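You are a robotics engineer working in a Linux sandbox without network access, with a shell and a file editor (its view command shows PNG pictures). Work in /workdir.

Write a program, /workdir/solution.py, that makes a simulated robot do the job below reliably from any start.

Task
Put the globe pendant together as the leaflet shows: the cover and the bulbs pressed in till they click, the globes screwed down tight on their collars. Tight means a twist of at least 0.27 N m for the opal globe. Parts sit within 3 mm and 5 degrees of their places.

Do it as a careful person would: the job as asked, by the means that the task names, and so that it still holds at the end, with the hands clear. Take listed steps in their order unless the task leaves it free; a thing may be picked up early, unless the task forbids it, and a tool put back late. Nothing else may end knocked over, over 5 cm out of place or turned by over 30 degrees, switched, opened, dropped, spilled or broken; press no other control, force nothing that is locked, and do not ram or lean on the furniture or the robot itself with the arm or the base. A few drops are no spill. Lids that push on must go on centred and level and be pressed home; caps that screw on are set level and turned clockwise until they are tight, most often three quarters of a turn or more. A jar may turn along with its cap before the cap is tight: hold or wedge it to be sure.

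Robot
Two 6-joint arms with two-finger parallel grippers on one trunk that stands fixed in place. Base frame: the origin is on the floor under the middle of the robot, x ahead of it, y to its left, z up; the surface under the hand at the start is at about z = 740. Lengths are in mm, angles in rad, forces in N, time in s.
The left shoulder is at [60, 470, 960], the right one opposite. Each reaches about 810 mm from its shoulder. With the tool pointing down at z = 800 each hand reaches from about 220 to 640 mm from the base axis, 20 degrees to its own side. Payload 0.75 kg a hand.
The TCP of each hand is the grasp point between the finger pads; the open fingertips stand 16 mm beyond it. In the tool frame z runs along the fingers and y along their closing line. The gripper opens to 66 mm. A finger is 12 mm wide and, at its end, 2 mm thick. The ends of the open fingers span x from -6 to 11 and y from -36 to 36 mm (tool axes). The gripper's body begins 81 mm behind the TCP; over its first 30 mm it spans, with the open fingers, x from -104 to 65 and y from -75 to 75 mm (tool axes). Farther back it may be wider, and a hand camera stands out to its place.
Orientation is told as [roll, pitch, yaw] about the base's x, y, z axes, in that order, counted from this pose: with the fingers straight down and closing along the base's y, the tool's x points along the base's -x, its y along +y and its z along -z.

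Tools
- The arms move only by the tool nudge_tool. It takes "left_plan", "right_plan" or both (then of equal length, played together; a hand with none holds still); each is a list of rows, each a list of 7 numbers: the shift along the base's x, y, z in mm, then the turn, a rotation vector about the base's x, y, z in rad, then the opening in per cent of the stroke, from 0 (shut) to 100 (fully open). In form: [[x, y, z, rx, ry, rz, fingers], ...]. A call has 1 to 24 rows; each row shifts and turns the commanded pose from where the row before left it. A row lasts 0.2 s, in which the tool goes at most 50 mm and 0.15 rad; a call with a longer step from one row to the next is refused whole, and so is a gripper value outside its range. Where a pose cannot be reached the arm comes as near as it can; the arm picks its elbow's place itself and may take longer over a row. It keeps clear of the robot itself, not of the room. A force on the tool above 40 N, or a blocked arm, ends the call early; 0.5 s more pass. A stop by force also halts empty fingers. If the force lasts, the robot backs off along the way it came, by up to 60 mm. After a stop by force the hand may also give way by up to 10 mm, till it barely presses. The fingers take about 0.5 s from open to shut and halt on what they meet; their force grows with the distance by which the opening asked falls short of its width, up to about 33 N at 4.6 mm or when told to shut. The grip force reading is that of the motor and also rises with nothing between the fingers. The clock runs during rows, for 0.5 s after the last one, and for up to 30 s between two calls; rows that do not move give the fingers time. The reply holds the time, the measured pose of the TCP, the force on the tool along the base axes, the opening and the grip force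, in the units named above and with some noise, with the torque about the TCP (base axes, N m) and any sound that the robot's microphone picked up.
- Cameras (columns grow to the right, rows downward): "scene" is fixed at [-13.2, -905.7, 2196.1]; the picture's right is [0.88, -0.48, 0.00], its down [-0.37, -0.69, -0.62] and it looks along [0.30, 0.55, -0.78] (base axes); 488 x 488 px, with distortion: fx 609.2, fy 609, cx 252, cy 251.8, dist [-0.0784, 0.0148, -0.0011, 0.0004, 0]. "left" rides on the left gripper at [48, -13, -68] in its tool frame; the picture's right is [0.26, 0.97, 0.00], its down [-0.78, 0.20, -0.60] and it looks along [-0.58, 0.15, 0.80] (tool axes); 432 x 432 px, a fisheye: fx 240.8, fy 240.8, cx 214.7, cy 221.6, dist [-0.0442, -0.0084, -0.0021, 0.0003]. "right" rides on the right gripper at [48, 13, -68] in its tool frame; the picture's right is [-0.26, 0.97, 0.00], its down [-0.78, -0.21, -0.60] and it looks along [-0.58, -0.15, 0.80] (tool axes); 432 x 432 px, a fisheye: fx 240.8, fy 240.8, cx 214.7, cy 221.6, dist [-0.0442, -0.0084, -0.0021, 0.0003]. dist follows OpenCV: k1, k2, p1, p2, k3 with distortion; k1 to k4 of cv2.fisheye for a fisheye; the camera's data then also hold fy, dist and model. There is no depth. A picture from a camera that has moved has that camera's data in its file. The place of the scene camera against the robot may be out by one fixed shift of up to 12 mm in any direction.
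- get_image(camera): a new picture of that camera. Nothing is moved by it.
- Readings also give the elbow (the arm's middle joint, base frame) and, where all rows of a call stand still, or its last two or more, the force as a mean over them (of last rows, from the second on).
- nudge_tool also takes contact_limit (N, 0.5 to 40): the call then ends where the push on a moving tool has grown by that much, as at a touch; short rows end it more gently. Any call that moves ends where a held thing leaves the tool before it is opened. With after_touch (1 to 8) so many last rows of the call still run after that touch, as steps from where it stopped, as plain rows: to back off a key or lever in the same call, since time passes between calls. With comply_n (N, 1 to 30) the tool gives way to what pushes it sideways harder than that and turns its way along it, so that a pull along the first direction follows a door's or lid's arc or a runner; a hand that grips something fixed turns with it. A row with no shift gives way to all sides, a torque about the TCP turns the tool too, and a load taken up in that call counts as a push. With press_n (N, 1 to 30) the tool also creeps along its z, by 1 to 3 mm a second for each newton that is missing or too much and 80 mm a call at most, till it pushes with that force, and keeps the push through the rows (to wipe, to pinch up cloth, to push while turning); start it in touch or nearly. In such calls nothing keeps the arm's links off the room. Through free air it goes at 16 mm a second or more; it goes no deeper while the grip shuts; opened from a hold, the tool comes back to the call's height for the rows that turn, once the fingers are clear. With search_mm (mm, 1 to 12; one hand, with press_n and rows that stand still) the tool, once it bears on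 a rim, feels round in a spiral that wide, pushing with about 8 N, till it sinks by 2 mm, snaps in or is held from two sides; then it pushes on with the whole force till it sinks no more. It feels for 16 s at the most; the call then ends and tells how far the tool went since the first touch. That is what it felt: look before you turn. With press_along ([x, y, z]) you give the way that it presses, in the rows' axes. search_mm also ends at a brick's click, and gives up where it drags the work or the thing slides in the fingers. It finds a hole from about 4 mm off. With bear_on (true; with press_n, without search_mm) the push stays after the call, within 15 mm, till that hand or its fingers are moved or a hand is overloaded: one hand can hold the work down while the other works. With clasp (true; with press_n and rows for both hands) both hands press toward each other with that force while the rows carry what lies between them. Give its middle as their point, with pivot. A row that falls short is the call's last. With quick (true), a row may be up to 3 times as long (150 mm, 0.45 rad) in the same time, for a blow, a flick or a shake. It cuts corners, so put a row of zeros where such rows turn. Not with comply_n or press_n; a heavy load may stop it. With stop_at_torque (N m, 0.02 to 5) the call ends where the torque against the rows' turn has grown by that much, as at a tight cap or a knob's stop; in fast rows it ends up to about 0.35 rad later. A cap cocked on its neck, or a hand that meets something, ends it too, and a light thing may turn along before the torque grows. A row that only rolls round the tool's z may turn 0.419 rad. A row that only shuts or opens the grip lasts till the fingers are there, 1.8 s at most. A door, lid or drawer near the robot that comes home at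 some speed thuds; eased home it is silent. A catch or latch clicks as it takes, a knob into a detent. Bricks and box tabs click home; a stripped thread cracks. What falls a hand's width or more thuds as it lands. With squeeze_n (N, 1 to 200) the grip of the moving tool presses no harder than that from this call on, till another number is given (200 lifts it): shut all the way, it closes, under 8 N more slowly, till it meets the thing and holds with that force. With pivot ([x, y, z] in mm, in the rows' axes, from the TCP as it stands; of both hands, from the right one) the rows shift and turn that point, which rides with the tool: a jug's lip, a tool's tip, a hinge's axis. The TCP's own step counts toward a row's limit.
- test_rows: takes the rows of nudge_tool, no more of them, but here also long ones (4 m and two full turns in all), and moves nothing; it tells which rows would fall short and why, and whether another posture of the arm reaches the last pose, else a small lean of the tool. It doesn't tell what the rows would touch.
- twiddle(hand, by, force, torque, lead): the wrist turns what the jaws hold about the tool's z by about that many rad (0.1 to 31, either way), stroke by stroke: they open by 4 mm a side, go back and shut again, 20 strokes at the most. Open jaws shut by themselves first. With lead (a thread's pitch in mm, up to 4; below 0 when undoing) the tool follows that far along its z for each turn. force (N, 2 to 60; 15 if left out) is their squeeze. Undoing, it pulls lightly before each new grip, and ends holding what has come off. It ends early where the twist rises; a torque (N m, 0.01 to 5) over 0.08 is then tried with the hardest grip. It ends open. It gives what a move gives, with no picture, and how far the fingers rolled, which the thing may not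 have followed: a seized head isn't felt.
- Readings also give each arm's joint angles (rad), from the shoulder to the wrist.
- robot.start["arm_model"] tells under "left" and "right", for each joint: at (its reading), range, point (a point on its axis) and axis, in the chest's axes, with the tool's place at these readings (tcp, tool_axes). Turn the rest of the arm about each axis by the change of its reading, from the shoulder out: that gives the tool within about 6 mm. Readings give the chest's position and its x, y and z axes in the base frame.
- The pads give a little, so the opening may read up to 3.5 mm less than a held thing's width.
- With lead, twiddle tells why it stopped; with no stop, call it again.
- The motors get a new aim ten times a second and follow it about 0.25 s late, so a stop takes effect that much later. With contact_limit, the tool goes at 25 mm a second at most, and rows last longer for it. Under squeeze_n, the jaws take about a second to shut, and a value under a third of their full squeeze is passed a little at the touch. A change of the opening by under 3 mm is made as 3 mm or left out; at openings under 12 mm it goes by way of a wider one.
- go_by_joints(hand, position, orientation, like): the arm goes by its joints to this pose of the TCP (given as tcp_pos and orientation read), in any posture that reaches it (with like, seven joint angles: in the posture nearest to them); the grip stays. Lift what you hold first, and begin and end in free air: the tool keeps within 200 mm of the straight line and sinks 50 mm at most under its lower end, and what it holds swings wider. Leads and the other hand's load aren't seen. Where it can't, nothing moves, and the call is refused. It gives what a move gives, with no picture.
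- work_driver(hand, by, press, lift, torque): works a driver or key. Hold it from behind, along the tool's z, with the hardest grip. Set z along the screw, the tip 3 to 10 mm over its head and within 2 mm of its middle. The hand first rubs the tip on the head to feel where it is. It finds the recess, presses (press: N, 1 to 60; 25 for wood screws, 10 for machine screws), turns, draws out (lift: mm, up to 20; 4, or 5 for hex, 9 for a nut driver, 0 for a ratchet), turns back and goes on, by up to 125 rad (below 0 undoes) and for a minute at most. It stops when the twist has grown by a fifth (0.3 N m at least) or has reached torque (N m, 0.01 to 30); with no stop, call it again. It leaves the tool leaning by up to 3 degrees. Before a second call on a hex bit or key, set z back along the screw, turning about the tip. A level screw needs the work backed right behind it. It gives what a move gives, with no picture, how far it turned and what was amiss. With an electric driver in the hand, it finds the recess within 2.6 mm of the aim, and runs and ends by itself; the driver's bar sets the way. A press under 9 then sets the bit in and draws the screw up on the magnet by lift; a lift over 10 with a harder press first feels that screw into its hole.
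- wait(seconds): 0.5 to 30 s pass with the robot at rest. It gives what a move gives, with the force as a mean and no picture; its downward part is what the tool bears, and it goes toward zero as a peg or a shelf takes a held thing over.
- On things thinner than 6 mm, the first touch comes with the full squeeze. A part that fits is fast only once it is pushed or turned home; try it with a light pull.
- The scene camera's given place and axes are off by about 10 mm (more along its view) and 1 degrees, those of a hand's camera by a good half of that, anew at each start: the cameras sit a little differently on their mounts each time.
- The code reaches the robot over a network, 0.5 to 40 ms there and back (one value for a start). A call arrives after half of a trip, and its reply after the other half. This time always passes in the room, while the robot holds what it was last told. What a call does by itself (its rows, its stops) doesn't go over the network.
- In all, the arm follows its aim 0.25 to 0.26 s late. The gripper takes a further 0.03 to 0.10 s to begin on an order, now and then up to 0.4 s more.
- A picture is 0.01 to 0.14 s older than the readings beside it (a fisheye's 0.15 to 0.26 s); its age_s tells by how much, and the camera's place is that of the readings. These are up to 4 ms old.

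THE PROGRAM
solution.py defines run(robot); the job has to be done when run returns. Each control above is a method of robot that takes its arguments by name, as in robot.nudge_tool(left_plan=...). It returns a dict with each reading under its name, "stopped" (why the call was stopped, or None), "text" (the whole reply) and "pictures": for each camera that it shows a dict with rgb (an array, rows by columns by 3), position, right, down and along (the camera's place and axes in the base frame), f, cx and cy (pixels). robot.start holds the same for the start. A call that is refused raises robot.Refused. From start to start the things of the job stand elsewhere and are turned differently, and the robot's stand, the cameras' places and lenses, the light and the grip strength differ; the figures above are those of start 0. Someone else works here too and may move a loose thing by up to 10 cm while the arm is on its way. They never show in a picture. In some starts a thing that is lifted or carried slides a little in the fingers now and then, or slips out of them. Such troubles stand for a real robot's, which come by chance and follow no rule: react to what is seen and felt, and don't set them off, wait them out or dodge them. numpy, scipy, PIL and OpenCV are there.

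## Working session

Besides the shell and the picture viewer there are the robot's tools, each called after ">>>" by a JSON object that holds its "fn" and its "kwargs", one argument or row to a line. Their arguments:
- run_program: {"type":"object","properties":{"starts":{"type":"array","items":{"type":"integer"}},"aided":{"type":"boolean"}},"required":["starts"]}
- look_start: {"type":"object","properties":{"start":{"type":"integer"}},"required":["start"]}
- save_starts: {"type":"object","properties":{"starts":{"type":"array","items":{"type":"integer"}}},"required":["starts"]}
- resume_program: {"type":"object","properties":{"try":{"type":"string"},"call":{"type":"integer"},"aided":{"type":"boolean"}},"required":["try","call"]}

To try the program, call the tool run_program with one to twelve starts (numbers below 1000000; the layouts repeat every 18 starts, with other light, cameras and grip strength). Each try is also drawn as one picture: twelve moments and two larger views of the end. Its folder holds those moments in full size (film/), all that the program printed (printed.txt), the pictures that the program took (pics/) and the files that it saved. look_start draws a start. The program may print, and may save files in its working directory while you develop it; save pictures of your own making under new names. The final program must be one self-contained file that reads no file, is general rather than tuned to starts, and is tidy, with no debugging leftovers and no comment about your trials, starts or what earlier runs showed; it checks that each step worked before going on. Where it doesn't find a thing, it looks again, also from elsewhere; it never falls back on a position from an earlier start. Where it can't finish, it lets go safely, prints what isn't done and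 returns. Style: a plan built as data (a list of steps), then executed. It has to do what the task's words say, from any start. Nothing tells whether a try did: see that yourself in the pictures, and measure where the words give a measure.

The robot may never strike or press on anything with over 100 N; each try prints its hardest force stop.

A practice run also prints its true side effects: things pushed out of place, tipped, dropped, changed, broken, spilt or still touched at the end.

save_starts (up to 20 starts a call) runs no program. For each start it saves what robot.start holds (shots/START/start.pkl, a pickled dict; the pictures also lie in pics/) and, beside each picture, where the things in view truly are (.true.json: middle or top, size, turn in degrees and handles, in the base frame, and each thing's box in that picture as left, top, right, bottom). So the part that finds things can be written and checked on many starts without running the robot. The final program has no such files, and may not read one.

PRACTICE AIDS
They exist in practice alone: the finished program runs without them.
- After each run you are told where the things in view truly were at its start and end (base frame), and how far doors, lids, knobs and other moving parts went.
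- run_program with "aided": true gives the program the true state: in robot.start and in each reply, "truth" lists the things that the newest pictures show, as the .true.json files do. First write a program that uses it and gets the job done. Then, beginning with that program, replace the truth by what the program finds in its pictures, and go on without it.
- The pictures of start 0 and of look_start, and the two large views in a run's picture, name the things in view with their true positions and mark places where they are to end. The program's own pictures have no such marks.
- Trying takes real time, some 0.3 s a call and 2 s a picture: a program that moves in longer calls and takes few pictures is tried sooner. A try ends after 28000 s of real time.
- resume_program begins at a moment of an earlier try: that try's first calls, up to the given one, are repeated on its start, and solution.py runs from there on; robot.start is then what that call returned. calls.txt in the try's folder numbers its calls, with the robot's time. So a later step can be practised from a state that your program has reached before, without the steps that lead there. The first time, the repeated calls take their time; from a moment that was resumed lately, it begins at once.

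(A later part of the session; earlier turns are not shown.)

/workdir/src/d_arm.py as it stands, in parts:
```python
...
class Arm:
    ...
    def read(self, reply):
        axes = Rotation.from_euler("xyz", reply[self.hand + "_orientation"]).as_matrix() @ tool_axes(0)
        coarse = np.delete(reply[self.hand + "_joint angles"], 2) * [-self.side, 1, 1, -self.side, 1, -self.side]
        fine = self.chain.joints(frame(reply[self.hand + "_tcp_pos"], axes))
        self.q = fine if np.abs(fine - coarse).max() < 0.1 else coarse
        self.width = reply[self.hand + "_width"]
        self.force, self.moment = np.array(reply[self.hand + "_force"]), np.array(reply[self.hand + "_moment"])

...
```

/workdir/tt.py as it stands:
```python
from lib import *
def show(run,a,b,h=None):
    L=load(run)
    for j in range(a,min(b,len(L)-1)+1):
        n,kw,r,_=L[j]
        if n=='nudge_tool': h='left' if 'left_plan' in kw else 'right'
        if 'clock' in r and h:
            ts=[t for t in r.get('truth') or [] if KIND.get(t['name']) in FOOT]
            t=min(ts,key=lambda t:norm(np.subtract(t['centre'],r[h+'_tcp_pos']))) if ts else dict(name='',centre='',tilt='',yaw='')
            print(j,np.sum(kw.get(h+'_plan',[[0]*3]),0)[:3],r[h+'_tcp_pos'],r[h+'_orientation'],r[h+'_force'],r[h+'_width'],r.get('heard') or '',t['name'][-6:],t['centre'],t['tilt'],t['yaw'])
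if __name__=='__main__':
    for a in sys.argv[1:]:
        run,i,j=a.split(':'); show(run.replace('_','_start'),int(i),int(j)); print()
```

```bash
cd /workdir && cat exp/g1.py src/z_dev.py; grep -v "^    " runs/018_start3/notes.txt | grep -v "lower" | cut -c1-200 | tail -90
```

```text
PLAN[2:-1] = [s for n in (0, 3) for s in (Step(f"collar {n}", Job.fit, ("collar", n)), Step(f"bulb {n}", Job.fit, ("bulb", n)), Step(f"globe {n}", Job.fit, ("globe", n)), Step(f"screw {n}", Job.screw, (n,)))]


# ---- development recorder (not in the final program)
import pickle as _pickle, time as _time, traceback as _tb
_inner_run = run
EVENTS = []
np.set_printoptions(precision=1, suppress=True, linewidth=200)
_KIND = {'pendant canopy': 'canopy', 'brass collar': 'collar', 'opal globe': 'globe', 'terminal cover': 'cover', 'capsule bulb': 'bulb'}
_NOTES = []
_LIMIT = 3


def note(*a):
    _NOTES.append("%d " % len(REC.log) + " ".join("%.2f" % x if isinstance(x, float) else str(x) for x in a))
    if a[0] == "SETBACK" and sum("SETBACK" in n for n in _NOTES) >= _LIMIT:
        raise SystemError(str(a[1]))


def mark(*a):
    EVENTS.append((a[0], len(REC.log) - 1, *[np.copy(x) if isinstance(x, np.ndarray) else x for x in a[1:]]))


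def true(kind, place):
    for e in REC.log[::-1][:6]:
        ts = [t for t in e[2].get("truth") or [] if _KIND.get(t["name"]) == kind]
        if ts:
            t = min(ts, key=lambda t: norm(np.subtract(t["centre"], place)))
            return "TRUE %s y%.0f t%.0f" % (np.subtract(t["centre"], place) + 2 * UP * (kind == "globe"), t["yaw"], t["tilt"])
    return ""


class _Rec:
    def __init__(self, robot):
        self._r = robot; self.start = robot.start; self.Refused = robot.Refused
        self.log = [("start", {}, robot.start, 0)]

    def __getattr__(self, name):
        f = getattr(self._r, name)
        def call(**kw):
            t = _time.time()
            try:
                r = f(**kw)
            except self.Refused as e:
                self.log.append((name, kw, {"refused": str(e)}, _time.time() - t)); raise
            self.log.append((name, kw, r, _time.time() - t))
            return r
        return call


def run(robot):
    global REC
    REC = _Rec(robot)
    t, c = _time.time(), _time.process_time()
    try:
        _inner_run(REC)
    except SystemError as e:
        print("DEV STOP", e, [n for n in _NOTES if "STEP" in n][-1])
    except Exception:
        print(_tb.format_exc())
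    finally:
        with open("log.pkl", "wb") as f:
            _pickle.dump(REC.log, f)
        with open("events.pkl", "wb") as f:
            _pickle.dump(EVENTS, f)
        with open("notes.txt", "w") as f:
            f.write("\n".join(_NOTES) + "\n")
        n = sum(e[0] == "get_image" for e in REC.log)
        print("real %.0f s, cpu %.0f s, %d calls, %d pics (%.0f s)" % (_time.time() - t, _time.process_time() - c, len(REC.log) - 1, n, sum(e[3] for e in REC.log if e[0] == "get_image")))
605    turn 280 0.04 56.50 [ 17.1 -13.    0. ] TRUE [-1.8 -7.   3. ] y-21 t0
614    turn 300 0.05 56.50 [-0.6 -1.9 10.3] TRUE [-1.8 -7.   3. ] y73 t0
615    turn 320 0.10 56.50 [-19.    9.1   3.3] TRUE [-0.8 -7.   3. ] y53 t0
616    turn 340 0.11 56.50 [-8.5  2.9  6.2] TRUE [ 0.2 -7.   3. ] y33 t0
617    turn 360 0.06 56.50 [-14.3   6.7   3.9] TRUE [ 1.2 -7.   3. ] y14 t1
618    turn 380 0.06 56.50 [-13.7   5.9   3.3] TRUE [ 2.2 -7.   3. ] y-6 t1
619    turn 400 0.07 56.50 [-9.7  4.7  5.6] TRUE [ 3.2 -7.   3. ] y-26 t1
620    turn 420 0.08 56.30 [-6.4  2.2  9.1] TRUE [ 4.2 -7.   3. ] y-46 t1
621    turn 440 0.04 56.30 [ 5.7 -5.3  4.8] TRUE [ 2.2 -7.   2. ] y-66 t0
622    turn 460 0.05 56.10 [11.4 -6.7  6.1] TRUE [ 2.2 -7.   2. ] y-86 t0
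623    turn 480 0.06 56.10 [12.5 -6.5  6.4] TRUE [ 2.2 -7.   2. ] y-106 t0
624    turn 500 0.06 56.10 [12.2 -7.2  4.1] TRUE [ 2.2 -7.   2. ] y-126 t0
625    turn 520 0.08 56.10 [-6.6  3.5 -2.4] TRUE [ 2.2 -7.   2. ] y-145 t0
626    turn 540 0.05 56.10 [10.3 -6.6  0. ] TRUE [ 2.2 -7.   2. ] y-166 t0
627    turn 560 0.04 55.90 [ 18.3 -12.2   2.6] TRUE [ 2.2 -7.   2. ] y174 t0
634    turn 580 0.04 57.50 [-0.2  1.   2.2] TRUE [ 2.2 -7.   2. ] y155 t0
635    turn 600 0.07 57.50 [-8.3  5.1 -0.1] TRUE [ 1.2 -7.   2. ] y136 t0
636    turn 620 0.03 57.50 [ 7.1 -3.3  4.9] TRUE [ 1.2 -7.   1. ] y115 t0
637    turn 640 0.04 57.30 [-2.2  1.1 -0.2] TRUE [ 1.2 -7.   1. ] y95 t0
638    turn 660 0.07 57.30 [-10.1   5.9  -0.4] TRUE [ 1.2 -7.   1. ] y76 t0
639    turn 680 0.08 57.30 [-9.9  6.1  0.8] TRUE [ 1.2 -7.   1. ] y56 t0
640    turn 684 0.06 57.30 [10.3 -6.1  5.8] TRUE [ 1.2 -7.   1. ] y52 t0
641    turn 688 0.11 57.30 [-2.8  1.  -0.5] TRUE [ 1.2 -7.   1. ] y47 t0
642    turn 692 0.03 57.30 [ 0.8 -0.4  0.3] TRUE [ 1.2 -7.   1. ] y43 t0
643    turn 696 0.06 57.30 [-9.3  5.6 -0.5] TRUE [ 1.2 -7.   1. ] y40 t0
644    turn 700 0.08 57.30 [-3.5  1.2  1.3] TRUE [ 1.2 -7.   1. ] y36 t0
645    turn 704 0.07 57.30 [-7.9  4.5  0.7] TRUE [ 1.2 -7.   1. ] y32 t0
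646    turn 708 0.05 57.30 [12.4 -9.   8.8] TRUE [ 1.2 -7.   1. ] y27 t0
647    turn 712 0.06 57.30 [-7.3  3.6 -0.7] TRUE [ 1.2 -7.   1. ] y24 t0
648    turn 716 0.07 57.30 [-6.2  2.4  0.5] TRUE [ 1.2 -7.   1. ] y19 t0
649    turn 720 0.08 57.30 [ 6.2 -3.6  4.6] TRUE [ 1.2 -7.   1. ] y16 t0
650    turn 724 0.07 57.30 [ 3.9 -3.8  6.2] TRUE [ 1.2 -7.   1. ] y12 t0
651    turn 728 0.08 57.30 [12.  -8.9  8.6] TRUE [ 1.2 -7.   1. ] y8 t0
652    turn 732 0.04 57.10 [11.  -8.7  7.9] TRUE [ 1.2 -7.   1. ] y4 t0
653    turn 736 0.04 57.10 [ 6.9 -4.7  5.7] TRUE [ 1.2 -7.   1. ] y0 t0
654    turn 740 0.10 57.10 [11.2 -7.5  8.2] TRUE [ 1.2 -7.   1. ] y-4 t0
655    turn 744 0.04 57.10 [ 6.8 -6.2  4.6] TRUE [ 1.2 -7.   1. ] y-8 t0
656    turn 748 0.02 57.10 [11.9 -7.7  8. ] TRUE [ 1.2 -7.   1. ] y-12 t0
657    turn 752 0.09 57.10 [ 9.4 -6.8  5.9] TRUE [ 1.2 -7.   1. ] y-16 t0
658    turn 756 0.06 57.10 [ 6.2 -5.6  4.4] TRUE [ 1.2 -7.   1. ] y-20 t0
659    turn 760 0.03 57.10 [11.7 -7.1  5.6] TRUE [ 1.2 -7.   1. ] y-24 t0
660    turn 764 0.04 57.10 [10.4 -8.   7.4] TRUE [ 1.2 -7.   1. ] y-28 t0
661    turn 768 0.06 56.90 [-5.4  1.5  1. ] TRUE [ 1.2 -7.   1. ] y-32 t0
662    turn 772 0.04 56.90 [-2.9  0.6  1.5] TRUE [ 1.2 -7.   1. ] y-36 t0
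663    turn 776 0.06 56.90 [-8.   2.3 -1. ] TRUE [ 1.2 -7.   1. ] y-40 t0
664    turn 780 0.05 56.90 [ 14.8 -10.   -0.1] TRUE [ 1.2 -7.   1. ] y-44 t0
665    turn 784 0.10 56.90 [-3.4  0.8  1.8] TRUE [ 1.2 -7.   1. ] y-48 t0
666    turn 788 0.07 56.90 [ 9.8 -7.6 -0.3] TRUE [ 1.2 -7.   0. ] y-52 t0
667    turn 792 0.06 56.90 [ 7.4 -6.5  5. ] TRUE [ 1.2 -7.   0. ] y-56 t0
668    turn 796 0.05 56.90 [-4.   2.   0.5] TRUE [ 1.2 -7.   0. ] y-60 t0
669    turn 800 0.06 56.90 [-4.4  1.7 -2.6] TRUE [ 1.2 -7.   0. ] y-64 t0
670    turn 804 0.05 56.90 [ 9.4 -6.8  7.3] TRUE [ 1.2 -7.   0. ] y-67 t0
671    turn 808 0.06 56.90 [10.9 -8.1  9.1] TRUE [ 1.2 -7.   0. ] y-71 t0
672    turn 812 0.05 56.70 [ 18.1 -11.7   2.4] TRUE [ 1.2 -7.   0. ] y-76 t0
673    turn 816 0.06 56.70 [ 7.  -5.8  4. ] TRUE [ 1.2 -7.   0. ] y-79 t0
674    turn 820 0.05 56.70 [ 6.1 -4.2  2.7] TRUE [ 1.2 -7.   0. ] y-83 t0
675    turn 824 0.06 56.70 [ 5.  -4.1  0.3] TRUE [ 1.2 -7.   0. ] y-87 t0
676    turn 828 0.06 56.70 [10.8 -7.7 -0.1] TRUE [ 1.2 -7.   0. ] y-91 t0
677    turn 832 0.09 56.70 [-5.1  2.3 -5.1] TRUE [ 1.2 -7.   0. ] y-95 t0
678    turn 836 0.08 56.70 [ 4.3 -4.6  3.4] TRUE [ 1.2 -7.   0. ] y-99 t0
679    turn 840 0.17 56.70 [-8.3  1.7 -5.5] TRUE [ 1.2 -7.   0. ] y-102 t0
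686    turn 844 0.24 57.10 [-15.2   9.5   1. ] TRUE [ 1.2 -6.   0. ] y-105 t0
687    turn 848 0.30 57.10 [ 5.7 -2.2 -3.8] TRUE [ 1.2 -6.   0. ] y-108 t0
688    turn 852 0.48 57.10 [-17.4   9.7 -15.9] TRUE [ 1.2 -6.   0. ] y-111 t0
689    turn 856 0.65 57.10 [ 5.7 -4.2  0.7] TRUE [ 1.2 -6.   0. ] y-113 t0
690    turn 860 0.73 57.10 [-16.6  10.  -11.1] TRUE [ 2.2 -5.   0. ] y-117 t0
691    turn 864 0.81 56.90 [-8.8  4.9 -6.7] TRUE [ 2.2 -5.   0. ] y-117 t0
696    turn 868 0.48 54.20 [-12.5   7.3 -11.3] TRUE [ 2.2 -4.   2. ] y-118 t0
697    turn 872 0.67 54.20 [-1.1  1.4 -7.6] TRUE [ 4.2 -3.   2. ] y-120 t0
698    turn 876 0.58 54.20 [-17.    9.8 -10.6] TRUE [ 4.2 -3.   2. ] y-124 t0
699    turn 880 0.68 54.20 [-5.8  4.5 -9.4] TRUE [ 5.2 -4.   2. ] y-128 t0
700    turn 884 0.57 54.20 [-9.9  6.2 -8.5] TRUE [ 3.2 -3.   2. ] y-132 t0
701    turn 888 0.52 54.20 [-15.2   8.9 -11.7] TRUE [ 3.2 -4.   2. ] y-136 t0
702    turn 892 0.63 54.00 [ -2.7   1.7 -14.5] TRUE [ 3.2 -5.   2. ] y-140 t1
703    turn 896 0.46 54.00 [-17.2   8.6 -17.8] TRUE [ 2.2 -5.   2. ] y-144 t0
704    turn 900 0.73 54.00 [-16.5  10.  -16. ] TRUE [ 2.2 -5.   2. ] y-147 t0
711 canopy [-0.4 -0.9  0.2] [ 0.1  0.  -1.1] 0.10 0.33
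711 SETBACK the canopy is no longer where it was
775 SURVEY 
775 STEP screw 3
782 canopy [ 0.6  0.1 -0.5] [-0.1 -0.2  0.2] 0.81 0.47
782 CHECK globe 3 [-0.  -0.   0.5] tilt 0.07 0.79 1.00 TRUE [ 2.1 -7.6  0.4] y-147 t0
787 canopy [-1.1  0.3  0. ] [-0.1 -0.1 -0.2] 0.79 0.46
793    turn 904 0.56 56.10 [ 1.3 -2.9 -0.7] TRUE [ 1.4 -7.5  0. ] y-147 t0
794    turn 908 1.04 55.90 [-2.6 -0.6  1.8] TRUE [ 1.4 -7.5  0. ] y-147 t0
799    turn 912 0.45 55.90 [ 2.7 -3.5  3.7] TRUE [ 1.4 -6.5  0. ] y-147 t0
800    turn 916 0.93 55.90 [ 3.6 -3.9 -0.5] TRUE [ 1.4 -6.5  0. ] y-148 t0
807 canopy [-0.6  0.5  0.2] [-0.  -0.1  0.1] 0.77 0.45
807 CHECK globe 3 [-0.1  0.1 -0.6] tilt 0.12 0.95 1.00 TRUE [ 2.4 -7.1 -0.2] y-148 t0
807 STEP take the hands clear
```

```bash
cd /workdir && cat > ts.py <<'EOF'
import sys,re,glob
import numpy as np
for d in sorted(glob.glob('runs/%s_start*'%sys.argv[1])):
    L=open(d+'/notes.txt').read().split('\n')
    cur=None; out=[]
    for l in L:
        if 'STEP' in l:
            cur=[l,[]]; out.append(cur)
        m=re.match(r'(\d+)\s+turn (\d+) (\S+) (\S+) \[(.*?)\](?: TRUE \[(.*?)\] y(\S+))?',l)
        if m: cur[1].append((int(m[1]),int(m[2]),float(m[3]),float(m[4]),*map(float,m[5].split()),*(map(float,m[6].split()) if m[6] else [np.nan]*3),float(m[7] or 'nan')))
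    for s,r in out:
        if not r: continue
        r=np.array(r); strokes=1+(np.diff(r[:,0])>2).sum()
        k=np.argmax(r[:,2]>0.4)
        free=r[:max(k-4,1),2]
        print(d[-7:],s,'strokes',strokes,'free Mz med %.2f max %.2f'%(np.median(free),free.max()),'at',r[k,1],'Fz %.0f..%.0f'%(r[:k,6].min(),r[:k,6].max()) if k else '', 'w %.1f..%.1f'%(r[:,3].min(),r[:,3].max()))
        print('    M',r[max(k-4,0):,2][:14],'\n    yaw',r[max(k-4,0):,10][:14], 'xy range',np.ptp(r[:,7:9],axis=0))
EOF
python3 ts.py 018; grep -n "def plan_strokes" -A40 src/h_plan.py
```

```text
start14 224 STEP screw 0 strokes 6 free Mz med 0.08 max 0.13 at 748.0 Fz -7..6 w 54.4..58.4
    M [0.05 0.1  0.17 0.32 0.44 0.64 0.79 0.75 0.95] 
    yaw [ -7. -11. -14. -17. -20. -23. -25. -25. -26.] xy range [4. 2.]
start14 718 STEP screw 3 strokes 10 free Mz med 0.14 max 0.21 at 844.0 Fz -6..7 w 56.2..58.8
    M [0.14 0.23 0.24 0.32 0.52 0.7  0.82 1.01] 
    yaw [-141. -145. -149. -153. -157. -160. -163. -165.] xy range [4. 3.]
start15 225 STEP screw 0 strokes 8 free Mz med 0.10 max 0.19 at 1000.0 Fz -9..6 w 54.0..57.5
    M [0.18 0.19 0.27 0.15 0.52 0.6  0.52 0.85] 
    yaw [42. 45. 41. 37. 33. 31. 29. 27.] xy range [15.  5.]
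start15 576 STEP screw 3 strokes 15 free Mz med 0.12 max 0.20 at 1340.0 Fz -7..10 w 55.1..58.8
    M [0.2  0.19 0.19 0.33 0.55 0.82] 
    yaw [116. 113. 109. 105. 101.  99.] xy range [6. 4.]
start17 407 STEP screw 0 strokes 4 free Mz med 0.05 max 0.10 at 800.0 Fz -6..8 w 55.9..58.2
    M [0.09 0.07 0.23 0.28 0.5  0.63 0.86 0.55 0.66 0.92] 
    yaw [143. 139. 135. 132. 129. 126. 124. 124. 123. 123.] xy range [9. 2.]
start17 676 STEP screw 3 strokes 8 free Mz med 0.17 max 0.24 at 760.0 Fz -5..5 w 56.4..58.4
    M [0.15 0.14 0.19 0.32 0.45 0.4  0.67 0.71 0.73 1.16 0.76] 
    yaw [-118. -122. -125. -130. -134. -137. -137. -139. -141. -143. -144.] xy range [2. 2.]
_start2 299 STEP screw 0 strokes 7 free Mz med 0.14 max 0.26 at 896.0 Fz -5..8 w 54.9..58.4
    M [0.12 0.18 0.3  0.4  0.58 0.47 0.87 0.73] 
    yaw [149. 145. 140. 136. 133. 130. 128. 128.] xy range [4. 2.]
_start2 615 STEP screw 3 strokes 9 free Mz med 0.15 max 0.25 at 992.0 Fz -8..8 w 54.6..58.4
    M [0.22 0.24 0.29 0.35 0.66 0.73] 
    yaw [119. 115. 111. 107. 103. 102.] xy range [10.  3.]
_start3 301 STEP screw 0 strokes 8 free Mz med 0.12 max 0.19 at 728.0 Fz -4..7 w 55.4..58.2
    M [0.17 0.16 0.21 0.37 0.58 0.8  0.7  0.79] 
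    yaw [-76. -80. -84. -87. -91. -94. -93. -94.] xy range [4. 3.]
_start3 582 STEP screw 3 strokes 5 free Mz med 0.06 max 0.11 at 852.0 Fz -8..10 w 54.0..57.5
    M [0.08 0.17 0.24 0.3  0.48 0.65 0.73 0.81 0.48 0.67 0.58 0.68 0.57 0.52] 
    yaw [ -99. -102. -105. -108. -111. -113. -117. -117. -118. -120. -124. -128.
 -132. -136.] xy range [7. 4.]
_start3 775 STEP screw 3 strokes 2 free Mz med 0.56 max 0.56 at 904.0  w 55.9..56.1
    M [0.56 1.04 0.45 0.93] 
    yaw [-147. -147. -147. -148.] xy range [0. 1.]
_start7 264 STEP screw 0 strokes 4 free Mz med 0.06 max 0.10 at 736.0 Fz -4..7 w 55.8..57.7
    M [0.09 0.12 0.21 0.3  0.51 0.54 0.56 0.7  0.82 0.43 0.54 0.89] 
    yaw [-11. -15. -18. -22. -25. -27. -28. -28. -29. -28. -29. -29.] xy range [9. 1.]
_start7 515 STEP screw 3 strokes 8 free Mz med 0.13 max 0.21 at 752.0 Fz -1..9 w 56.2..58.1
    M [0.12 0.17 0.25 0.38 0.54 0.61 0.6  0.76 0.65 0.56 0.71 0.8 ] 
    yaw [126. 122. 118. 114. 110. 110. 109. 107. 107. 107. 107. 106.] xy range [1. 0.]
271:def plan_strokes(arms, world, number):
272-    """The arm, lean and first and last heading with which the fingers can turn a globe farthest in one go."""
273-    centre, best = world.seat("globe", number)[:3, 3] + 2 * UP, (0, None)
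274-    for arm, lean in product(arms, np.arange(0, 66, 5) * DEG):
275-        room = Room(arm, world.things(("globe", number)))
276-        headings = bearing(centre - arm.chain.shoulder) + np.arange(140, -141, -4) * DEG
277-        q = arm.joints(pinned(centre, tool_axes(headings, lean), HOLDS["globe"].points[0]))
278-        fine = arm.chain.within(q) & (q[:, 2] > 0.52) & (q[:, 4] > 0.3)
279-        if fine.any():
280-            fine[fine] = room.hand_gap(q[fine], STROKE) > 7
281-        ends = np.flatnonzero(np.diff(np.r_[0, fine, 0]))
282-        for first, last in zip(headings[ends[::2]], headings[ends[1::2] - 1]):
283-            if first - last > best[0]:
284-                ways = [room.visit(pinned(centre, tool_axes(heading, lean), HOLDS["globe"].points[0]), 60)
285-                        for heading in (first, (first + last) / 2)]
286-                if any(ways):
287-                    best = (first - last, (arm, lean, first, last, ways[0] or ways[1]))
288-    return best[1] if best[0] > 15 * DEG else None
```

```bash
cd /workdir && python3 tt.py 018_3:678:700 | cut -c1-220; grep -n "HOLDS = " -A12 src/h_plan.py; grep -n "WIDTHS" src/*.py | head -3
```

```text
678 [ 0.9 -0.4 13.2] [546.2, 170.3, 895.8] [0.058, -0.011, -2.957] [-8.3, 1.7, -5.5] 56.7   globe [550.0, 173.0, 891.0] 0 -102.0
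679 [-0.8 -0.9  1.7] [546.5, 170.2, 895.7] [0.058, -0.009, -2.957] [16.3, -10.9, 0.6] 56.7   globe [550.0, 173.0, 891.0] 0 -103.0
680 [0. 0. 0.] [548.9, 172.8, 898.1] [0.065, -0.002, -2.951] [15.6, -8.8, 0.4] 65.9   globe [550.0, 173.0, 891.0] 0 -103.0
681 [ -0.9  -5.8 -12.2] [548.8, 166.3, 898.6] [0.0, -0.074, -1.351] [5.4, -4.3, 1.7] 65.9   globe [550.0, 173.0, 891.0] 0 -103.0
682 [0.8 3.1 9. ] [547.8, 170.2, 894.4] [-0.059, 0.002, 0.363] [10.5, -6.2, -0.6] 65.9   globe [550.0, 173.0, 891.0] 0 -103.0
683 [-2.5  1.2 -0.2] [546.4, 173.1, 895.9] [0.002, 0.045, 1.913] [2.7, -0.6, -3.0] 65.9   globe [550.0, 173.0, 891.0] 0 -103.0
684 [0. 0. 0.] [547.8, 174.7, 896.1] [0.0, 0.045, 1.916] [5.6, -3.2, -0.7] 57.3   globe [550.0, 174.0, 891.0] 0 -102.0
685 [  2.3  -0.2 -10.8] [548.7, 174.5, 895.2] [0.021, 0.044, 1.872] [-15.2, 9.5, 1.0] 57.1   globe [550.0, 174.0, 891.0] 0 -105.0
686 [ 0.4 -3.5 13.3] [548.5, 174.4, 895.0] [0.019, 0.049, 1.813] [5.7, -2.2, -3.8] 57.1   globe [550.0, 174.0, 891.0] 0 -108.0
687 [ 0.8  1.  -0.1] [548.5, 174.5, 895.1] [0.016, 0.045, 1.763] [-17.4, 9.7, -15.9] 57.1   globe [550.0, 174.0, 891.0] 0 -111.0
688 [-2.3  1.4 -4.4] [549.0, 174.5, 895.0] [0.012, 0.049, 1.719] [5.7, -4.2, 0.7] 57.1   globe [550.0, 174.0, 891.0] 0 -113.0
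689 [ 2.6 -1.4  4.4] [550.1, 175.5, 895.1] [0.009, 0.046, 1.653] [-16.6, 10.0, -11.1] 57.1   globe [551.0, 175.0, 891.0] 0 -117.0
690 [-0.5 -1.   0. ] [550.4, 174.4, 894.9] [0.003, 0.054, 1.592] [-8.8, 4.9, -6.7] 56.9   globe [551.0, 175.0, 891.0] 0 -117.0
691 [1.2 0.9 0.9] [550.6, 174.4, 895.0] [0.003, 0.052, 1.588] [-12.8, 8.7, -10.5] 56.9   globe [551.0, 175.0, 891.0] 0 -117.0
692 [0. 0. 0.] [550.6, 169.7, 900.2] [-0.002, 0.065, 1.586] [-5.5, 3.0, -3.5] 65.9   globe [551.0, 175.0, 891.0] 0 -117.0
693 [-1.3  8.  -5.9] [549.7, 175.9, 891.8] [0.019, 0.042, 1.916] [15.1, -8.7, -0.3] 65.9   globe [551.0, 175.0, 891.0] 0 -117.0
694 [0. 0. 0.] [548.4, 176.1, 891.6] [0.019, 0.039, 1.92] [-3.0, 0.8, -5.0] 54.2   globe [550.0, 175.0, 891.0] 0 -117.0
695 [-0.5 -6.9  6.9] [548.9, 177.0, 893.1] [0.026, 0.043, 1.906] [-12.5, 7.3, -11.3] 54.2   globe [551.0, 176.0, 893.0] 0 -118.0
696 [1.6 0.6 0. ] [551.3, 178.2, 893.6] [0.017, 0.047, 1.859] [-1.1, 1.4, -7.6] 54.2   globe [553.0, 177.0, 893.0] 0 -120.0
697 [ 0.1  0.  -0. ] [551.6, 178.5, 893.8] [0.014, 0.049, 1.78] [-17.0, 9.8, -10.6] 54.2   globe [553.0, 177.0, 893.0] 0 -124.0
698 [ 0.1  0.  -0. ] [552.3, 177.9, 893.8] [0.009, 0.052, 1.712] [-5.8, 4.5, -9.4] 54.2   globe [554.0, 176.0, 893.0] 0 -128.0
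699 [ 0.1  0.  -0. ] [551.4, 178.7, 893.3] [0.011, 0.047, 1.648] [-9.9, 6.2, -8.5] 54.2   globe [552.0, 177.0, 893.0] 0 -132.0
700 [ 0.2 -0.  -0. ] [550.6, 177.6, 893.6] [0.007, 0.047, 1.567] [-15.2, 8.9, -11.7] 54.2   globe [552.0, 176.0, 893.0] 0 -136.0

6:HOLDS = {"cover": Hold(2 * UP, [TIP], 45 * DEG, 14), "collar": Hold(0 * UP, [(4, 0, 12)], 15 * DEG, 17),
7-         "bulb": Hold(9 * UP, [TIP], 30 * DEG, 9),
8-         "globe": Hold(0 * UP, [(2, 0, 4), (4, 0, 10), (7, 0, 12.5)], 40 * DEG, 41)}
9-Visit = namedtuple("Visit", "cost pose opening way_out")
10-Move = namedtuple("Move", "cost arm part pick put goal")
11-HEADINGS = np.arange(0, 360, 10) * DEG
12-LEAST_GAP, PICK_RISE = 2.5, 12
13-BODY = Solids([Thing("robot", np.eye(4))])
14-
15-
16-def moved_to(visit, pose):
17-    return visit._replace(pose=pose, way_out=[shifted(pose, (stop - visit.pose)[:3, 3]) for stop in visit.way_out])
18-
src/b_things.py:33:WIDTHS = {"cover": (46, 36, 20), "collar": (42,), "bulb": (15,), "globe": (60,)}
src/h_plan.py:116:        lines = [(side * part.pose[:3, k], width, 0) for k, width in enumerate(WIDTHS["cover"]) for side in (1, -1)
src/h_plan.py:119:        width, level = WIDTHS[part.kind][0], rot(2, HEADINGS)[:, 1]
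```

```bash
cd /workdir && cat tt.py; sed -n 1,140p src/h_plan.py
```

```text
from lib import *
def show(run,a,b,h=None):
    L=load(run)
    for j in range(a,min(b,len(L)-1)+1):
        n,kw,r,_=L[j]
        if n=='nudge_tool': h='left' if 'left_plan' in kw else 'right'
        if 'clock' in r and h:
            ts=[t for t in r.get('truth') or [] if KIND.get(t['name']) in FOOT]
            t=min(ts,key=lambda t:norm(np.subtract(t['centre'],r[h+'_tcp_pos']))) if ts else dict(name='',centre='',tilt='',yaw='')
            print(j,np.sum(kw.get(h+'_plan',[[0]*3]),0)[:3],r[h+'_tcp_pos'],r[h+'_orientation'],r[h+'_force'],r[h+'_width'],r.get('heard') or '',t['name'][-6:],t['centre'],t['tilt'],t['yaw'])
if __name__=='__main__':
    for a in sys.argv[1:]:
        run,i,j=a.split(':'); show(run.replace('_','_start'),int(i),int(j)); print()
# ---------------------------------------------------------------------------------------------- planning moves

# place: where the part is held. points: where in the tool that place may lie. lean: how the tool best leans when
# fitting it. rise: how far over its seat it hangs clear of it.
Hold = namedtuple("Hold", "place points lean rise")
HOLDS = {"cover": Hold(2 * UP, [TIP], 45 * DEG, 14), "collar": Hold(0 * UP, [(4, 0, 12)], 15 * DEG, 17),
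         "bulb": Hold(9 * UP, [TIP], 30 * DEG, 9),
         "globe": Hold(0 * UP, [(2, 0, 4), (4, 0, 10), (7, 0, 12.5)], 40 * DEG, 41)}
Visit = namedtuple("Visit", "cost pose opening way_out")
Move = namedtuple("Move", "cost arm part pick put goal")
HEADINGS = np.arange(0, 360, 10) * DEG
LEAST_GAP, PICK_RISE = 2.5, 12
BODY = Solids([Thing("robot", np.eye(4))])


def moved_to(visit, pose):
    return visit._replace(pose=pose, way_out=[shifted(pose, (stop - visit.pose)[:3, 3]) for stop in visit.way_out])


def way_up(pose):
    """The steepest way in which open fingers can leave a part."""
    return unit(UP - pose[2, 1] * pose[:3, 1])


def lean_of(pose):
    return np.arctan2(-pose[..., 2, 0], -pose[..., 2, 2])


def awkwardness(arm, q):
    """How badly a posture suits fine work; infinite where the arm cannot take it."""
    cost = (4 * ramp(q[..., 2], 0.9, 0.38) ** 2 + 3 * ramp(q[..., 4], 0.6, 0.2) + ramp(q[..., 4], 1.6, 2.0)
            + 0.4 * np.abs(q[..., 3]) + 0.2 * np.abs(q[..., 5]) + ramp(q[..., 1], 1.1, 1.2))
    return np.where(arm.chain.within(q), cost, np.inf)


class Room:
    """How much room an arm, and what it holds, has among the things on the table."""

    def __init__(self, arm, things):
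        self.arm, self.solids = arm, Solids(things)

    def gap(self, centres, radii):
        return (np.minimum(self.solids.gap(centres), centres[..., 2] - TABLE) - radii).min(-1)

    def hand_gap(self, q, width):
        balls = hand_balls(round(width))
        elbow, wrist, _, tool = self.arm.chain.links(q + self.arm.errors[:6])
        centres = np.concatenate([apply(tool, balls[:, :3]), np.linspace(wrist, elbow, 8, axis=-2)[..., 1:5, :]], -2)
        centres[..., :len(balls), 2] += 7 * (balls[:, 2] > 3)  # the fingertips may come close to what is under them
        gap = self.gap(centres + self.arm.errors[6:9], np.r_[balls[:, 3], [35] * 4])
        if centres[..., :len(balls), 0].min() < 260:  # the robot keeps off its own base by its readings
            gap = np.minimum(gap, (BODY.gap(apply(self.arm.chain.pose(q), balls[:, :3])) - balls[:, 3]).min(-1))
        return gap

    def held_gap(self, q, held):
        balls = part_balls(held.kind)
        return self.gap(apply(self.arm.pose_at(q) @ held.pose, balls[:, :3]), balls[:, 3])

    def visit(self, pose, width, held=None, rise=0.0):
        """The best way to and from a pose: straight up a little, then off at a slant. None if there is no room."""
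        q = self.arm.joints(pose)
        if not self.arm.chain.within(q):
            return None
        upward = way_up(pose)
        above = shifted(pose, (rise + 12) * upward)
        climb = self.arm.joints(np.linspace(pose, above, 3))
        if not self.arm.chain.within(climb).all():
            return None
        closed = self.hand_gap(climb, width).min()
        if closed < LEAST_GAP:
            return None
        for opening in np.minimum(width + np.array([16, 11, 7]), STROKE):
            least = min(closed, self.hand_gap(climb, opening).min())
            if least > (opening - width) / 2:
                break
        visits = []
        slants = sorted((0, 0.5, -0.5, 1.0, -1.0), key=lambda slant: abs(slant + 0.6 * lean_of(pose)))
        for slant in slants if least > LEAST_GAP else ():
            end = shifted(above, 65 * turn(slant * pose[:3, 1]) @ upward)
            path = self.arm.joints(np.linspace(above, end, 6))
            if self.arm.chain.within(path).all():
                gaps = self.hand_gap(path, opening)
                if held:
                    gaps = np.minimum(gaps, self.held_gap(path, held) + 4)
                gap = min(least, (gaps - np.linspace(0, 5, 6)).min())
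                if gap > LEAST_GAP:
                    cost = awkwardness(self.arm, q) + 5 * ramp(gap, 9, 2) ** 2 + ramp(gaps[-1], 25, 0)
                    visits.append(Visit(cost, pose, opening, [above, end]))
                    if gap == least and gaps[-1] > 25:
                        break
        return min(visits, key=lambda visit: visit.cost, default=None)

    def route(self, goal, width, held=None):
        """Joint angles from here to the goal, with the arm raised on the way as much as it must be."""
        start, best = self.arm.q, (-np.inf, None)
        for lift, fold in [(0, 0), *product((0.1, 0.2, 0.32, 0.45, 0.6), (0, 0.6, 1.1))]:
            raised = np.clip(np.array([start, goal]) + lift * np.array([0, -1, fold, 0, 0, 0]), Chain.LOW, Chain.HIGH)
            path = np.vstack([np.linspace(a, b, int(np.abs(b - a).max() / 0.03) + 2)[1:]
                              for a, b in zip([start, *raised], [*raised, goal])])
            gaps = self.hand_gap(path, width)
            if held:
                gaps = np.minimum(gaps, self.held_gap(path, held))
            places = self.arm.pose_at(path)[:, :3, 3]
            wanted = np.minimum(28, np.minimum(*(gaps[k] - 3 + 0.25 * norm(places - places[k]) for k in (0, -1))))
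            best = max(best, ((gaps - wanted).min(), path), key=lambda pair: pair[0])
            if best[0] >= 0:
                break
        if best[0] < -15:
            raise Setback(f"the {self.arm.hand} arm has no clear way")
        return best[1]


def grips_on(part):
    """Poses of the tool that hold a part, each with the width that it spans and a cost of its own."""
    if part.kind == "cover":
        lines = [(side * part.pose[:3, k], width, 0) for k, width in enumerate(WIDTHS["cover"]) for side in (1, -1)
                 if abs(part.pose[2, k]) < 0.5]
    else:
        width, level = WIDTHS[part.kind][0], rot(2, HEADINGS)[:, 1]
        lines = [(way, width, 0) for way in level if part.kind == "globe" or abs(way @ part.axis) < 0.06]
        if part.kind == "globe":
            lines += [(unit(way + slope * UP), width, 3) for way, slope in product(level, (-0.3, 0.3))]
        elif tilt(part.pose) > 3 * DEG:
            lines += [(side * turn(roll * part.axis) @ unit(np.cross(UP, part.axis)), width, 8 * abs(roll))
                      for side, roll in product((1, -1), (0, 0.3, -0.3))]
    hold, balls = HOLDS[part.kind], part_balls(part.kind)
    floor = (apply(part.pose, balls[:, :3])[:, 2] - balls[:, 3]).min() + 1.5
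    grips = []
    for (way, width, cost), (rank, point) in product(lines, enumerate(hold.points)):
        down = unit(way[2] * way - UP)
        axes = np.column_stack([np.cross(way, down), way, down]) @ rot(1, np.arange(-60, 51, 5) * DEG)
        poses = pinned(apply(part.pose, hold.place), axes, point)
        tips = apply(poses, [p for side in (1, -1) for p in finger_section(15.7, width + 10, side)])
        poses[:, 2, 3] += np.maximum(floor - tips[..., 2].min(1), 0)
        grips += [(pose, width, cost + 2 * rank + 0.5 * abs(lean_of(pose))) for pose in poses]
    return grips


def can_pick(arms, part, things):
    poses, widths, _ = zip(*grips_on(part))
```

```bash
cd /workdir && awk '/STEP screw 3/{f=1} f' runs/018_start15/notes.txt | grep turn | awk 'NR<=40 || NR%6==0' | cut -c1-110 | head -75
```

```text
588    turn 20 0.14 58.20 [8.2 3.  2.6] TRUE [0.4 3.4 5. ] y-177 t4
589    turn 40 0.03 58.20 [10.2  6.4  1.7] TRUE [1.4 3.4 6. ] y163 t5
590    turn 60 -0.08 58.10 [-3.2 -2.5  2.2] TRUE [2.4 2.4 6. ] y143 t6
591    turn 80 0.11 57.90 [ -9.1 -10.3   0.4] TRUE [3.4 1.4 6. ] y124 t7
592    turn 96 0.07 57.90 [-12.2 -12.6   0.5] TRUE [3.4 1.4 6. ] y108 t7
600    turn 116 0.15 56.90 [6.6 4.3 2. ] TRUE [-0.6  1.4  4. ] y91 t0
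601    turn 136 0.09 56.90 [8.5 6.9 1.8] TRUE [-0.6  1.4  4. ] y70 t0
602    turn 156 0.07 56.80 [-10.5  -8.1   3.1] TRUE [-0.6  1.4  4. ] y50 t0
603    turn 176 0.15 56.80 [-11.8  -9.9   0.3] TRUE [-0.6  1.4  4. ] y30 t0
604    turn 192 0.08 56.70 [-14.  -13.    0.5] TRUE [-0.6  1.4  4. ] y13 t0
609    turn 212 0.15 56.90 [6.5 3.3 4.4] TRUE [0.4 2.4 4. ] y24 t0
610    turn 232 0.11 56.90 [5.7 4.6 3.5] TRUE [0.4 2.4 4. ] y4 t0
611    turn 252 0.08 56.90 [-11.1  -8.3   5. ] TRUE [0.4 2.4 3. ] y-16 t0
612    turn 272 0.11 56.90 [-10.6  -7.9   5.2] TRUE [0.4 2.4 3. ] y-36 t0
613    turn 288 0.17 56.90 [-10.  -10.5   3. ] TRUE [0.4 2.4 3. ] y-52 t0
618    turn 308 0.17 55.80 [ 8.4  5.4 -0.1] TRUE [1.4 3.4 3. ] y-16 t0
619    turn 328 0.07 55.80 [8.7 5.8 0.3] TRUE [1.4 3.4 3. ] y-36 t0
620    turn 348 0.11 55.80 [-9.4 -6.9 -0.2] TRUE [1.4 3.4 3. ] y-56 t0
621    turn 368 0.14 55.80 [-10.4  -8.6  -0.8] TRUE [1.4 3.4 3. ] y-76 t0
622    turn 384 0.16 55.80 [-13.2 -12.1  -0.4] TRUE [1.4 3.4 3. ] y-92 t0
628    turn 404 0.11 56.80 [17.8 12.2 -6.2] TRUE [2.4 3.4 3. ] y-56 t0
629    turn 424 0.06 56.80 [15.1 11.  -5. ] TRUE [1.4 3.4 3. ] y-76 t0
630    turn 444 0.09 56.70 [-10.8  -8.   -5.2] TRUE [-0.6  2.4  3. ] y-97 t0
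631    turn 464 0.16 56.70 [-8.9 -8.8 -6.6] TRUE [-0.6  2.4  3. ] y-117 t0
632    turn 480 0.16 56.80 [-13.4 -13.   -7. ] TRUE [-0.6  2.4  3. ] y-133 t0
639    turn 500 0.16 58.20 [6.6 5.4 2.8] TRUE [-0.6  2.4  3. ] y-110 t0
640    turn 520 0.07 58.20 [5.1 3.  2.8] TRUE [-0.6  2.4  3. ] y-131 t0
641    turn 540 0.09 58.20 [-11.3  -8.1   2.6] TRUE [-0.6  2.4  3. ] y-151 t0
642    turn 560 0.14 58.20 [-11.3  -9.4   2.2] TRUE [-0.6  2.4  3. ] y-171 t0
643    turn 576 0.13 58.20 [-11.9 -11.7   0.7] TRUE [-0.6  2.4  3. ] y173 t0
650    turn 596 0.15 57.90 [5.9 2.6 4.8] TRUE [0.4 3.4 3. ] y-136 t0
651    turn 616 0.14 57.90 [2.3 3.7 4.8] TRUE [0.4 3.4 3. ] y-156 t0
652    turn 636 0.05 57.70 [-11.1  -6.5   5.9] TRUE [0.4 3.4 3. ] y-177 t0
653    turn 656 0.12 57.70 [-11.5  -9.    5.3] TRUE [0.4 3.4 2. ] y163 t0
654    turn 672 0.18 57.70 [-11.  -10.    4.4] TRUE [0.4 3.4 2. ] y147 t0
659    turn 692 0.15 56.70 [3.8 0.6 6.3] TRUE [3.4 3.4 3. ] y-165 t1
660    turn 696 0.16 56.70 [2.8 0.5 5.5] TRUE [3.4 3.4 4. ] y-168 t1
661    turn 700 0.14 56.70 [2.4 1.1 5.2] TRUE [3.4 3.4 3. ] y-172 t1
662    turn 704 0.13 56.70 [3.2 1.4 6.3] TRUE [3.4 4.4 3. ] y-176 t1
663    turn 708 0.13 56.70 [2.2 1.7 5.8] TRUE [3.4 3.4 3. ] y-180 t1
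665    turn 716 0.09 56.60 [1.7 2.2 5.5] TRUE [3.4 4.4 3. ] y172 t1
671    turn 740 0.12 56.60 [-14.6 -11.4   7.2] TRUE [4.4 4.4 3. ] y149 t1
677    turn 764 0.10 56.60 [-16.6 -11.8   5.1] TRUE [1.4 4.4 2. ] y124 t0
687    turn 788 0.18 57.60 [1.7 0.2 5.5] TRUE [3.4 4.4 3. ] y162 t1
693    turn 812 0.04 57.50 [ 0.2 -0.3  4.6] TRUE [4.4 4.4 3. ] y138 t1
699    turn 836 0.12 57.50 [-15.9 -10.8   7.1] TRUE [4.4 4.4 3. ] y114 t1
705    turn 860 0.15 57.20 [-14.8 -12.2   4.7] TRUE [3.4 4.4 2. ] y91 t0
715    turn 884 0.11 57.10 [10.1  5.9  1.7] TRUE [4.4 5.4 2. ] y118 t0
721    turn 908 0.08 56.90 [8.4 5.7 2.7] TRUE [4.4 5.4 2. ] y94 t0
727    turn 932 0.11 56.90 [-6.6 -3.7  4. ] TRUE [4.4 5.4 2. ] y70 t0
733    turn 956 0.17 56.90 [-10.1  -8.3   3.4] TRUE [4.4 5.4 2. ] y46 t0
744    turn 980 0.15 56.90 [11.3  6.6 -0.4] TRUE [4.4 5.4 2. ] y58 t0
750    turn 1004 0.08 56.80 [ 5.8  4.4 -0.2] TRUE [4.4 5.4 2. ] y34 t0
756    turn 1028 0.10 56.80 [-5.5 -5.4 -0.2] TRUE [4.4 5.4 2. ] y10 t0
762    turn 1052 0.19 56.80 [-7.6 -8.8 -0.1] TRUE [4.4 5.4 2. ] y-13 t0
774    turn 1076 0.14 58.80 [17.5  9.   0.9] TRUE [3.4 5.4 1. ] y-21 t0
780    turn 1100 0.07 58.80 [13.  10.2 -1. ] TRUE [3.4 5.4 1. ] y-45 t0
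786    turn 1124 0.12 58.80 [-3.7 -4.7 -1.1] TRUE [3.4 5.4 1. ] y-68 t0
792    turn 1148 0.19 58.60 [-7.7 -9.2 -0.3] TRUE [2.4 4.4 1. ] y-92 t0
806    turn 1172 0.14 56.30 [11.2  5.6  0.7] TRUE [2.4 4.4 1. ] y-100 t0
812    turn 1196 0.03 56.30 [ 5.2  4.2 -1.7] TRUE [2.4 4.4 1. ] y-124 t0
818    turn 1220 0.14 56.30 [-6.8 -6.6  0.5] TRUE [2.4 4.4 1. ] y-148 t0
824    turn 1244 0.17 56.30 [-6.2 -7.2  0. ] TRUE [2.4 4.4 1. ] y-171 t0
836    turn 1268 0.14 55.40 [13.9  6.3 -0.9] TRUE [2.4 4.4 1. ] y174 t0
842    turn 1292 -0.01 55.40 [ 5.5  3.9 -0.7] TRUE [2.4 4.4 0. ] y149 t0
848    turn 1316 0.13 55.40 [-12.3 -10.4   0.1] TRUE [1.4 4.4 0. ] y124 t0
854    turn 1340 0.55 55.40 [-12.1 -13.8   0.1] TRUE [1.4 4.4 0. ] y101 t0
```

```bash
cd /workdir && for s in 14 17; do n=$(grep -n "SETBACK" runs/018_start$s/notes.txt | head -1 | cut -d: -f1); sed -n "$((n-42)),$((n+1))p" runs/018_start$s/notes.txt | cut -c1-170; echo; done
```

```text
401 PICK right bulb [ 534.  -422.6  761. ] cost 1.50 lean 35->35 open 31.00
406 spot bulb [-0.6  0.6  0.1] 0.62 0.80 1.00
410 spot bulb [-0.1 -0.1 -0. ] 0.62 0.80 1.00
411    lower [  2.3  -0.7 -17.6] [-3.9  0.7  3.1] 4.0
412    lower [  1.8  -0.8 -15.6] [-10.7   0.5   1.2] 0.3
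413    lower [  1.5  -0.9 -12.6] [-10.2  -0.2   2.3] 4.0
414    lower [ 0.8  0.4 -8.4] [-10.4  -0.3   2. ] 4.0
415    lower [ 0.1  0.5 -4.7] [-10.1   1.1   2.6] 4.0
416    lower [-0.3  0.5 -1.5] [-8.5  0.3  2.1] 3.6
417    lower [-0.5  0.3 -0.2] [-6.9  0.6  2.1] 1.7
418 gripped 12.80 [-0.6  0.5  0.1] TRUE [-1.3  1.  -0. ] y-162 t0
422 held [ 0.3 -0.2 -0.4] [-0.4  0.3 -0.9] 0.79 68 63 w 12.80 
426 held [-0.  0. -0.] [-0.  0.  0.] 0.48 41 48 w 12.80 
426 canopy [0.5 0.8 0.4] [-0.1 -0.5  0.1] 0.78 0.46
429 held [-0. -0. -0.] [ 0.  0. -0.] 0.51 44 49 w 12.80 
429 canopy [-0.7 -1.   1.8] [-0.3 -0.6 -0.2] 0.78 0.32
431    lower [ -0.9   0.5 -16.2] [0.5 0.3 2.6] 4.0
432    lower [  0.4   0.7 -11.1] [1.2 0.6 2.2] 4.0
433    lower [ 0.5  0.7 -9.1] [-5.1 -3.2  0.8] 0.3
434    lower [-0.3  0.4 -6.9] [-5.7 -5.2  1.9] 4.0
435    lower [-0.8 -0.2 -3.7] [2.3 1.5 2.4] 4.0
436    lower [-1.3 -0.3 -0.2] [4.  2.1 4.9] 4.0
437    push 9 [ 0.7  0.8 -0.1] [ 5.8  3.9 11.7]  TRUE [-2.5  0.6 -0.5] y92 t0
438    push 12 [ 2.6  1.7 -0.4] [15.8 12.4  9.2]  TRUE [-3.5  0.6 -0.5] y93 t4
439    push 15 [2.4 1.9 0.4] [-0.4 -0.2 15.2]  TRUE [-3.5  0.6 -0.5] y93 t5
440    push 18 [2.8 2.1 0.8] [13.2  8.9 23.6]  TRUE [-3.5  0.6 -0.5] y94 t6
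441    push 21 [4.8 3.2 3. ] [11.   8.3 25.2]  TRUE [-4.5  0.6 -0.5] y94 t9
442    push 24 [6.4 4.6 4.5] [-0.4  0.  24.3]  TRUE [-4.5 -0.4 -0.5] y94 t10
443    push 27 [7.2 4.8 6.4] [ 6.7  5.5 29.6]  TRUE [-4.5 -0.4 -0.5] y95 t9
450 held [-9.  -0.2  0.2] [-0.7 -6.8  1.2] 0.51 10 44 w 13.20 SLID
450 canopy [-0.2 -0.4  1.8] [-0.3 -0.7  0.1] 0.79 0.31
452    lower [ -0.2   0.7 -17.3] [-10.1  -8.   -0.8] 4.0
453    lower [ -0.8  -1.3 -16. ] [-3.9 -2.8  1.6] 4.0
454    lower [-1.2 -0.1 -5.2] [10.8  8.2  4.5] 4.0
455    lower [-1.3 -0.6 -3.8] [10.2  7.5  1.6] 4.0
456    lower [-1.3 -0.5  1. ] [14.7 10.2  3.3] 3.9
457    push 9 [4.8 1.4 0.9] [17.5 13.5  6.4]  TRUE [-8.1 -0.4  0.6] y96 t7
458    push 12 [4.6 1.3 1.2] [ 8.3  7.  12.5]  TRUE [-8.1 -0.4 -0.4] y96 t7
459    push 15 [4.7 1.6 1.7] [12.7 10.7 14.8]  TRUE [-8.1 -0.4 -0.4] y96 t7
460    push 18 [5.1 2.1 1.6] [ 2.4  1.5 13.4]  TRUE [-8.1 -0.4 -0.4] y96 t7
461    push 21 [5.8 2.7 2.7] [ 9.4  7.2 20.7]  TRUE [-8.1 -0.4 -0.4] y96 t8
462    push 24 [6.3 3.  2.7] [14.  10.7 22.2]  TRUE [-8.1 -0.4 -0.4] y96 t9
463 SETBACK the right arm was stopped: stopped in row 4 (right hand): the force on the tool passed its limit at 40 N (the readings are from after the stop); the commanded
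469 held [-1.2  0.4 -3.5] [-1.9 -8.8 -2.4] 0.72 21 58 w 13.20 SLID

101 CHECK collar 0 [-0.1 -0.2 -0.6] tilt 0.48 0.83 1.00 TRUE [-2.3  0.9 -0.5] y149 t0
101 STEP bulb 0
107 spot bulb [-0.6  0.3 -0.3] 0.58 0.80 0.95
111 spot bulb [-0.3 -0.4 -0.5] 0.52 0.88 0.82
111 inspect bulb [ 467.6 -503.7  761. ] t1 y82 0.5776541 TRUE [-1.6  0.7  0. ] y83 t0
117 spot bulb [ 0.6 -0.4 -0.2] 0.62 0.80 1.00
120 spot bulb [-0.2  0.2 -0.3] 0.52 0.88 0.82
120 inspect bulb [ 467.6 -503.9  761. ] t0 y83 1.4316132 TRUE [-1.6  0.9  0. ] y83 t0
120 PICK right bulb [ 467.6 -503.9  761. ] cost 1.13 lean 25->25 open 31.00
126 spot bulb [ 0.2  0.3 -0.1] 0.58 0.80 0.95
130 spot bulb [ 0.4 -0.1 -0.3] 0.60 0.80 0.97
131    lower [ -0.3  -0.3 -22.1] [1.7 0.5 2.9] 4.0
132    lower [  0.2  -0.3 -17.6] [-1.8  0.5  2.3] 4.0
133    lower [ -0.   -0.5 -13.5] [-0.8  0.5  2.8] 4.0
134    lower [ -0.1   0.7 -10.2] [-0.1  0.8  2.2] 4.0
135    lower [-0.1  0.8 -6.4] [ 2.  -0.3  3.5] 4.0
136    lower [-0.5  0.5 -3.1] [1.5 0.  2.8] 4.0
137    lower [-0.3  0.3 -0.8] [1.5 0.3 2.1] 2.4
138    lower [-0.3  0.5  0.7] [ 0.1 -0.1  2.8] 1.0
139 gripped 13.10 [-0.3  0.3  1.3] TRUE [-2.2  0.6  0.4] y83 t0
143 held [ 0.4 -0.1 -0.2] [-0.8  0.2 -0.6] 0.68 57 58 w 13.10 
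147 held [-0.1  0.  -0.1] [ 0.1  0.  -0. ] 0.62 52 57 w 13.10 
147 canopy [-0.1  0.  -0.8] [-0.  0.  0.] 0.71 0.74
150 held [-0.  0. -0.] [ 0.1 -0.  -0. ] 0.62 52 46 w 13.10 
150 canopy [-0.  -0.2 -0.5] [-0.   0.  -0.1] 0.73 0.54
152    lower [  0.3  -1.  -16.9] [-4.6 -3.4  1.3] 4.0
153    lower [ -2.4  -1.7 -15.9] [-1.4 -0.8  2.6] 4.0
154    lower [ -1.8  -1.6 -13.3] [0.3 0.  3.2] 4.0
155    lower [  0.3  -0.5 -10.8] [2.4 1.2 2.1] 1.4
156    lower [-0.9 -1.2 -8.7] [0.5 1.  3.3] 4.0
157    lower [-1.6 -1.2 -8.2] [-0.2 -0.1 10.6] 4.0
158    SEARCH [-1.3 -0.8 -1.9] ['the right tool went since the first touch: [-0.9, -0.6, -6.6]', 'stopped in row 2 (right hand): it sank and bears again, or is held from 
159    push 9 [ 0.4  0.1 -2.1] [-7.5 -4.   3. ]  TRUE [-2.4  0.3  1.5] y-91 t1
160    push 12 [ 0.5  0.4 -2.1] [-5.4 -2.8  5.4]  TRUE [-2.4  0.3  1.5] y-91 t1
161    push 15 [ 0.5  0.4 -2. ] [ 0.  -0.4 10.3]  TRUE [-2.4  0.3  1.5] y-91 t1
162    push 18 [ 0.6  0.4 -1.9] [ 2.5  1.  13. ]  TRUE [-2.4  0.3  1.5] y-91 t1
163    push 21 [ 0.6  0.6 -1.9] [ 3.2  2.  16.1]  TRUE [-2.4  0.3  1.5] y-91 t2
164    push 24 [ 0.9  0.8 -1.7] [ 5.6  2.4 18.8]  TRUE [-2.4  0.3  1.5] y-91 t1
165    push 27 [ 3.2  1.8 -0.6] [ 2.3  1.3 18.5]  TRUE [-4.4  0.3  1.5] y-91 t3
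166    push 30 [ 3.8  2.3 -0. ] [ 4.3  3.1 21.5]  TRUE [-4.4 -0.7  1.5] y-91 t5
167    push 33 [4.4 2.7 0.5] [ 7.9  5.2 25. ]  TRUE [-4.4 -0.7  1.5] y-91 t6
168    push 36 [5.3 3.2 2.6] [ 5.2  3.8 27.9]  TRUE [-4.4 -0.7  1.5] y-91 t7
169 SETBACK the right arm was stopped: stopped in row 4 (right hand): the force on the tool passed its limit at 40 N (the readings are from after the stop); the commanded
175 held [-4.7  0.2 -3. ] [-0.2 -6.9 -1.5] 0.69 12 58 w 13.30 SLID
```

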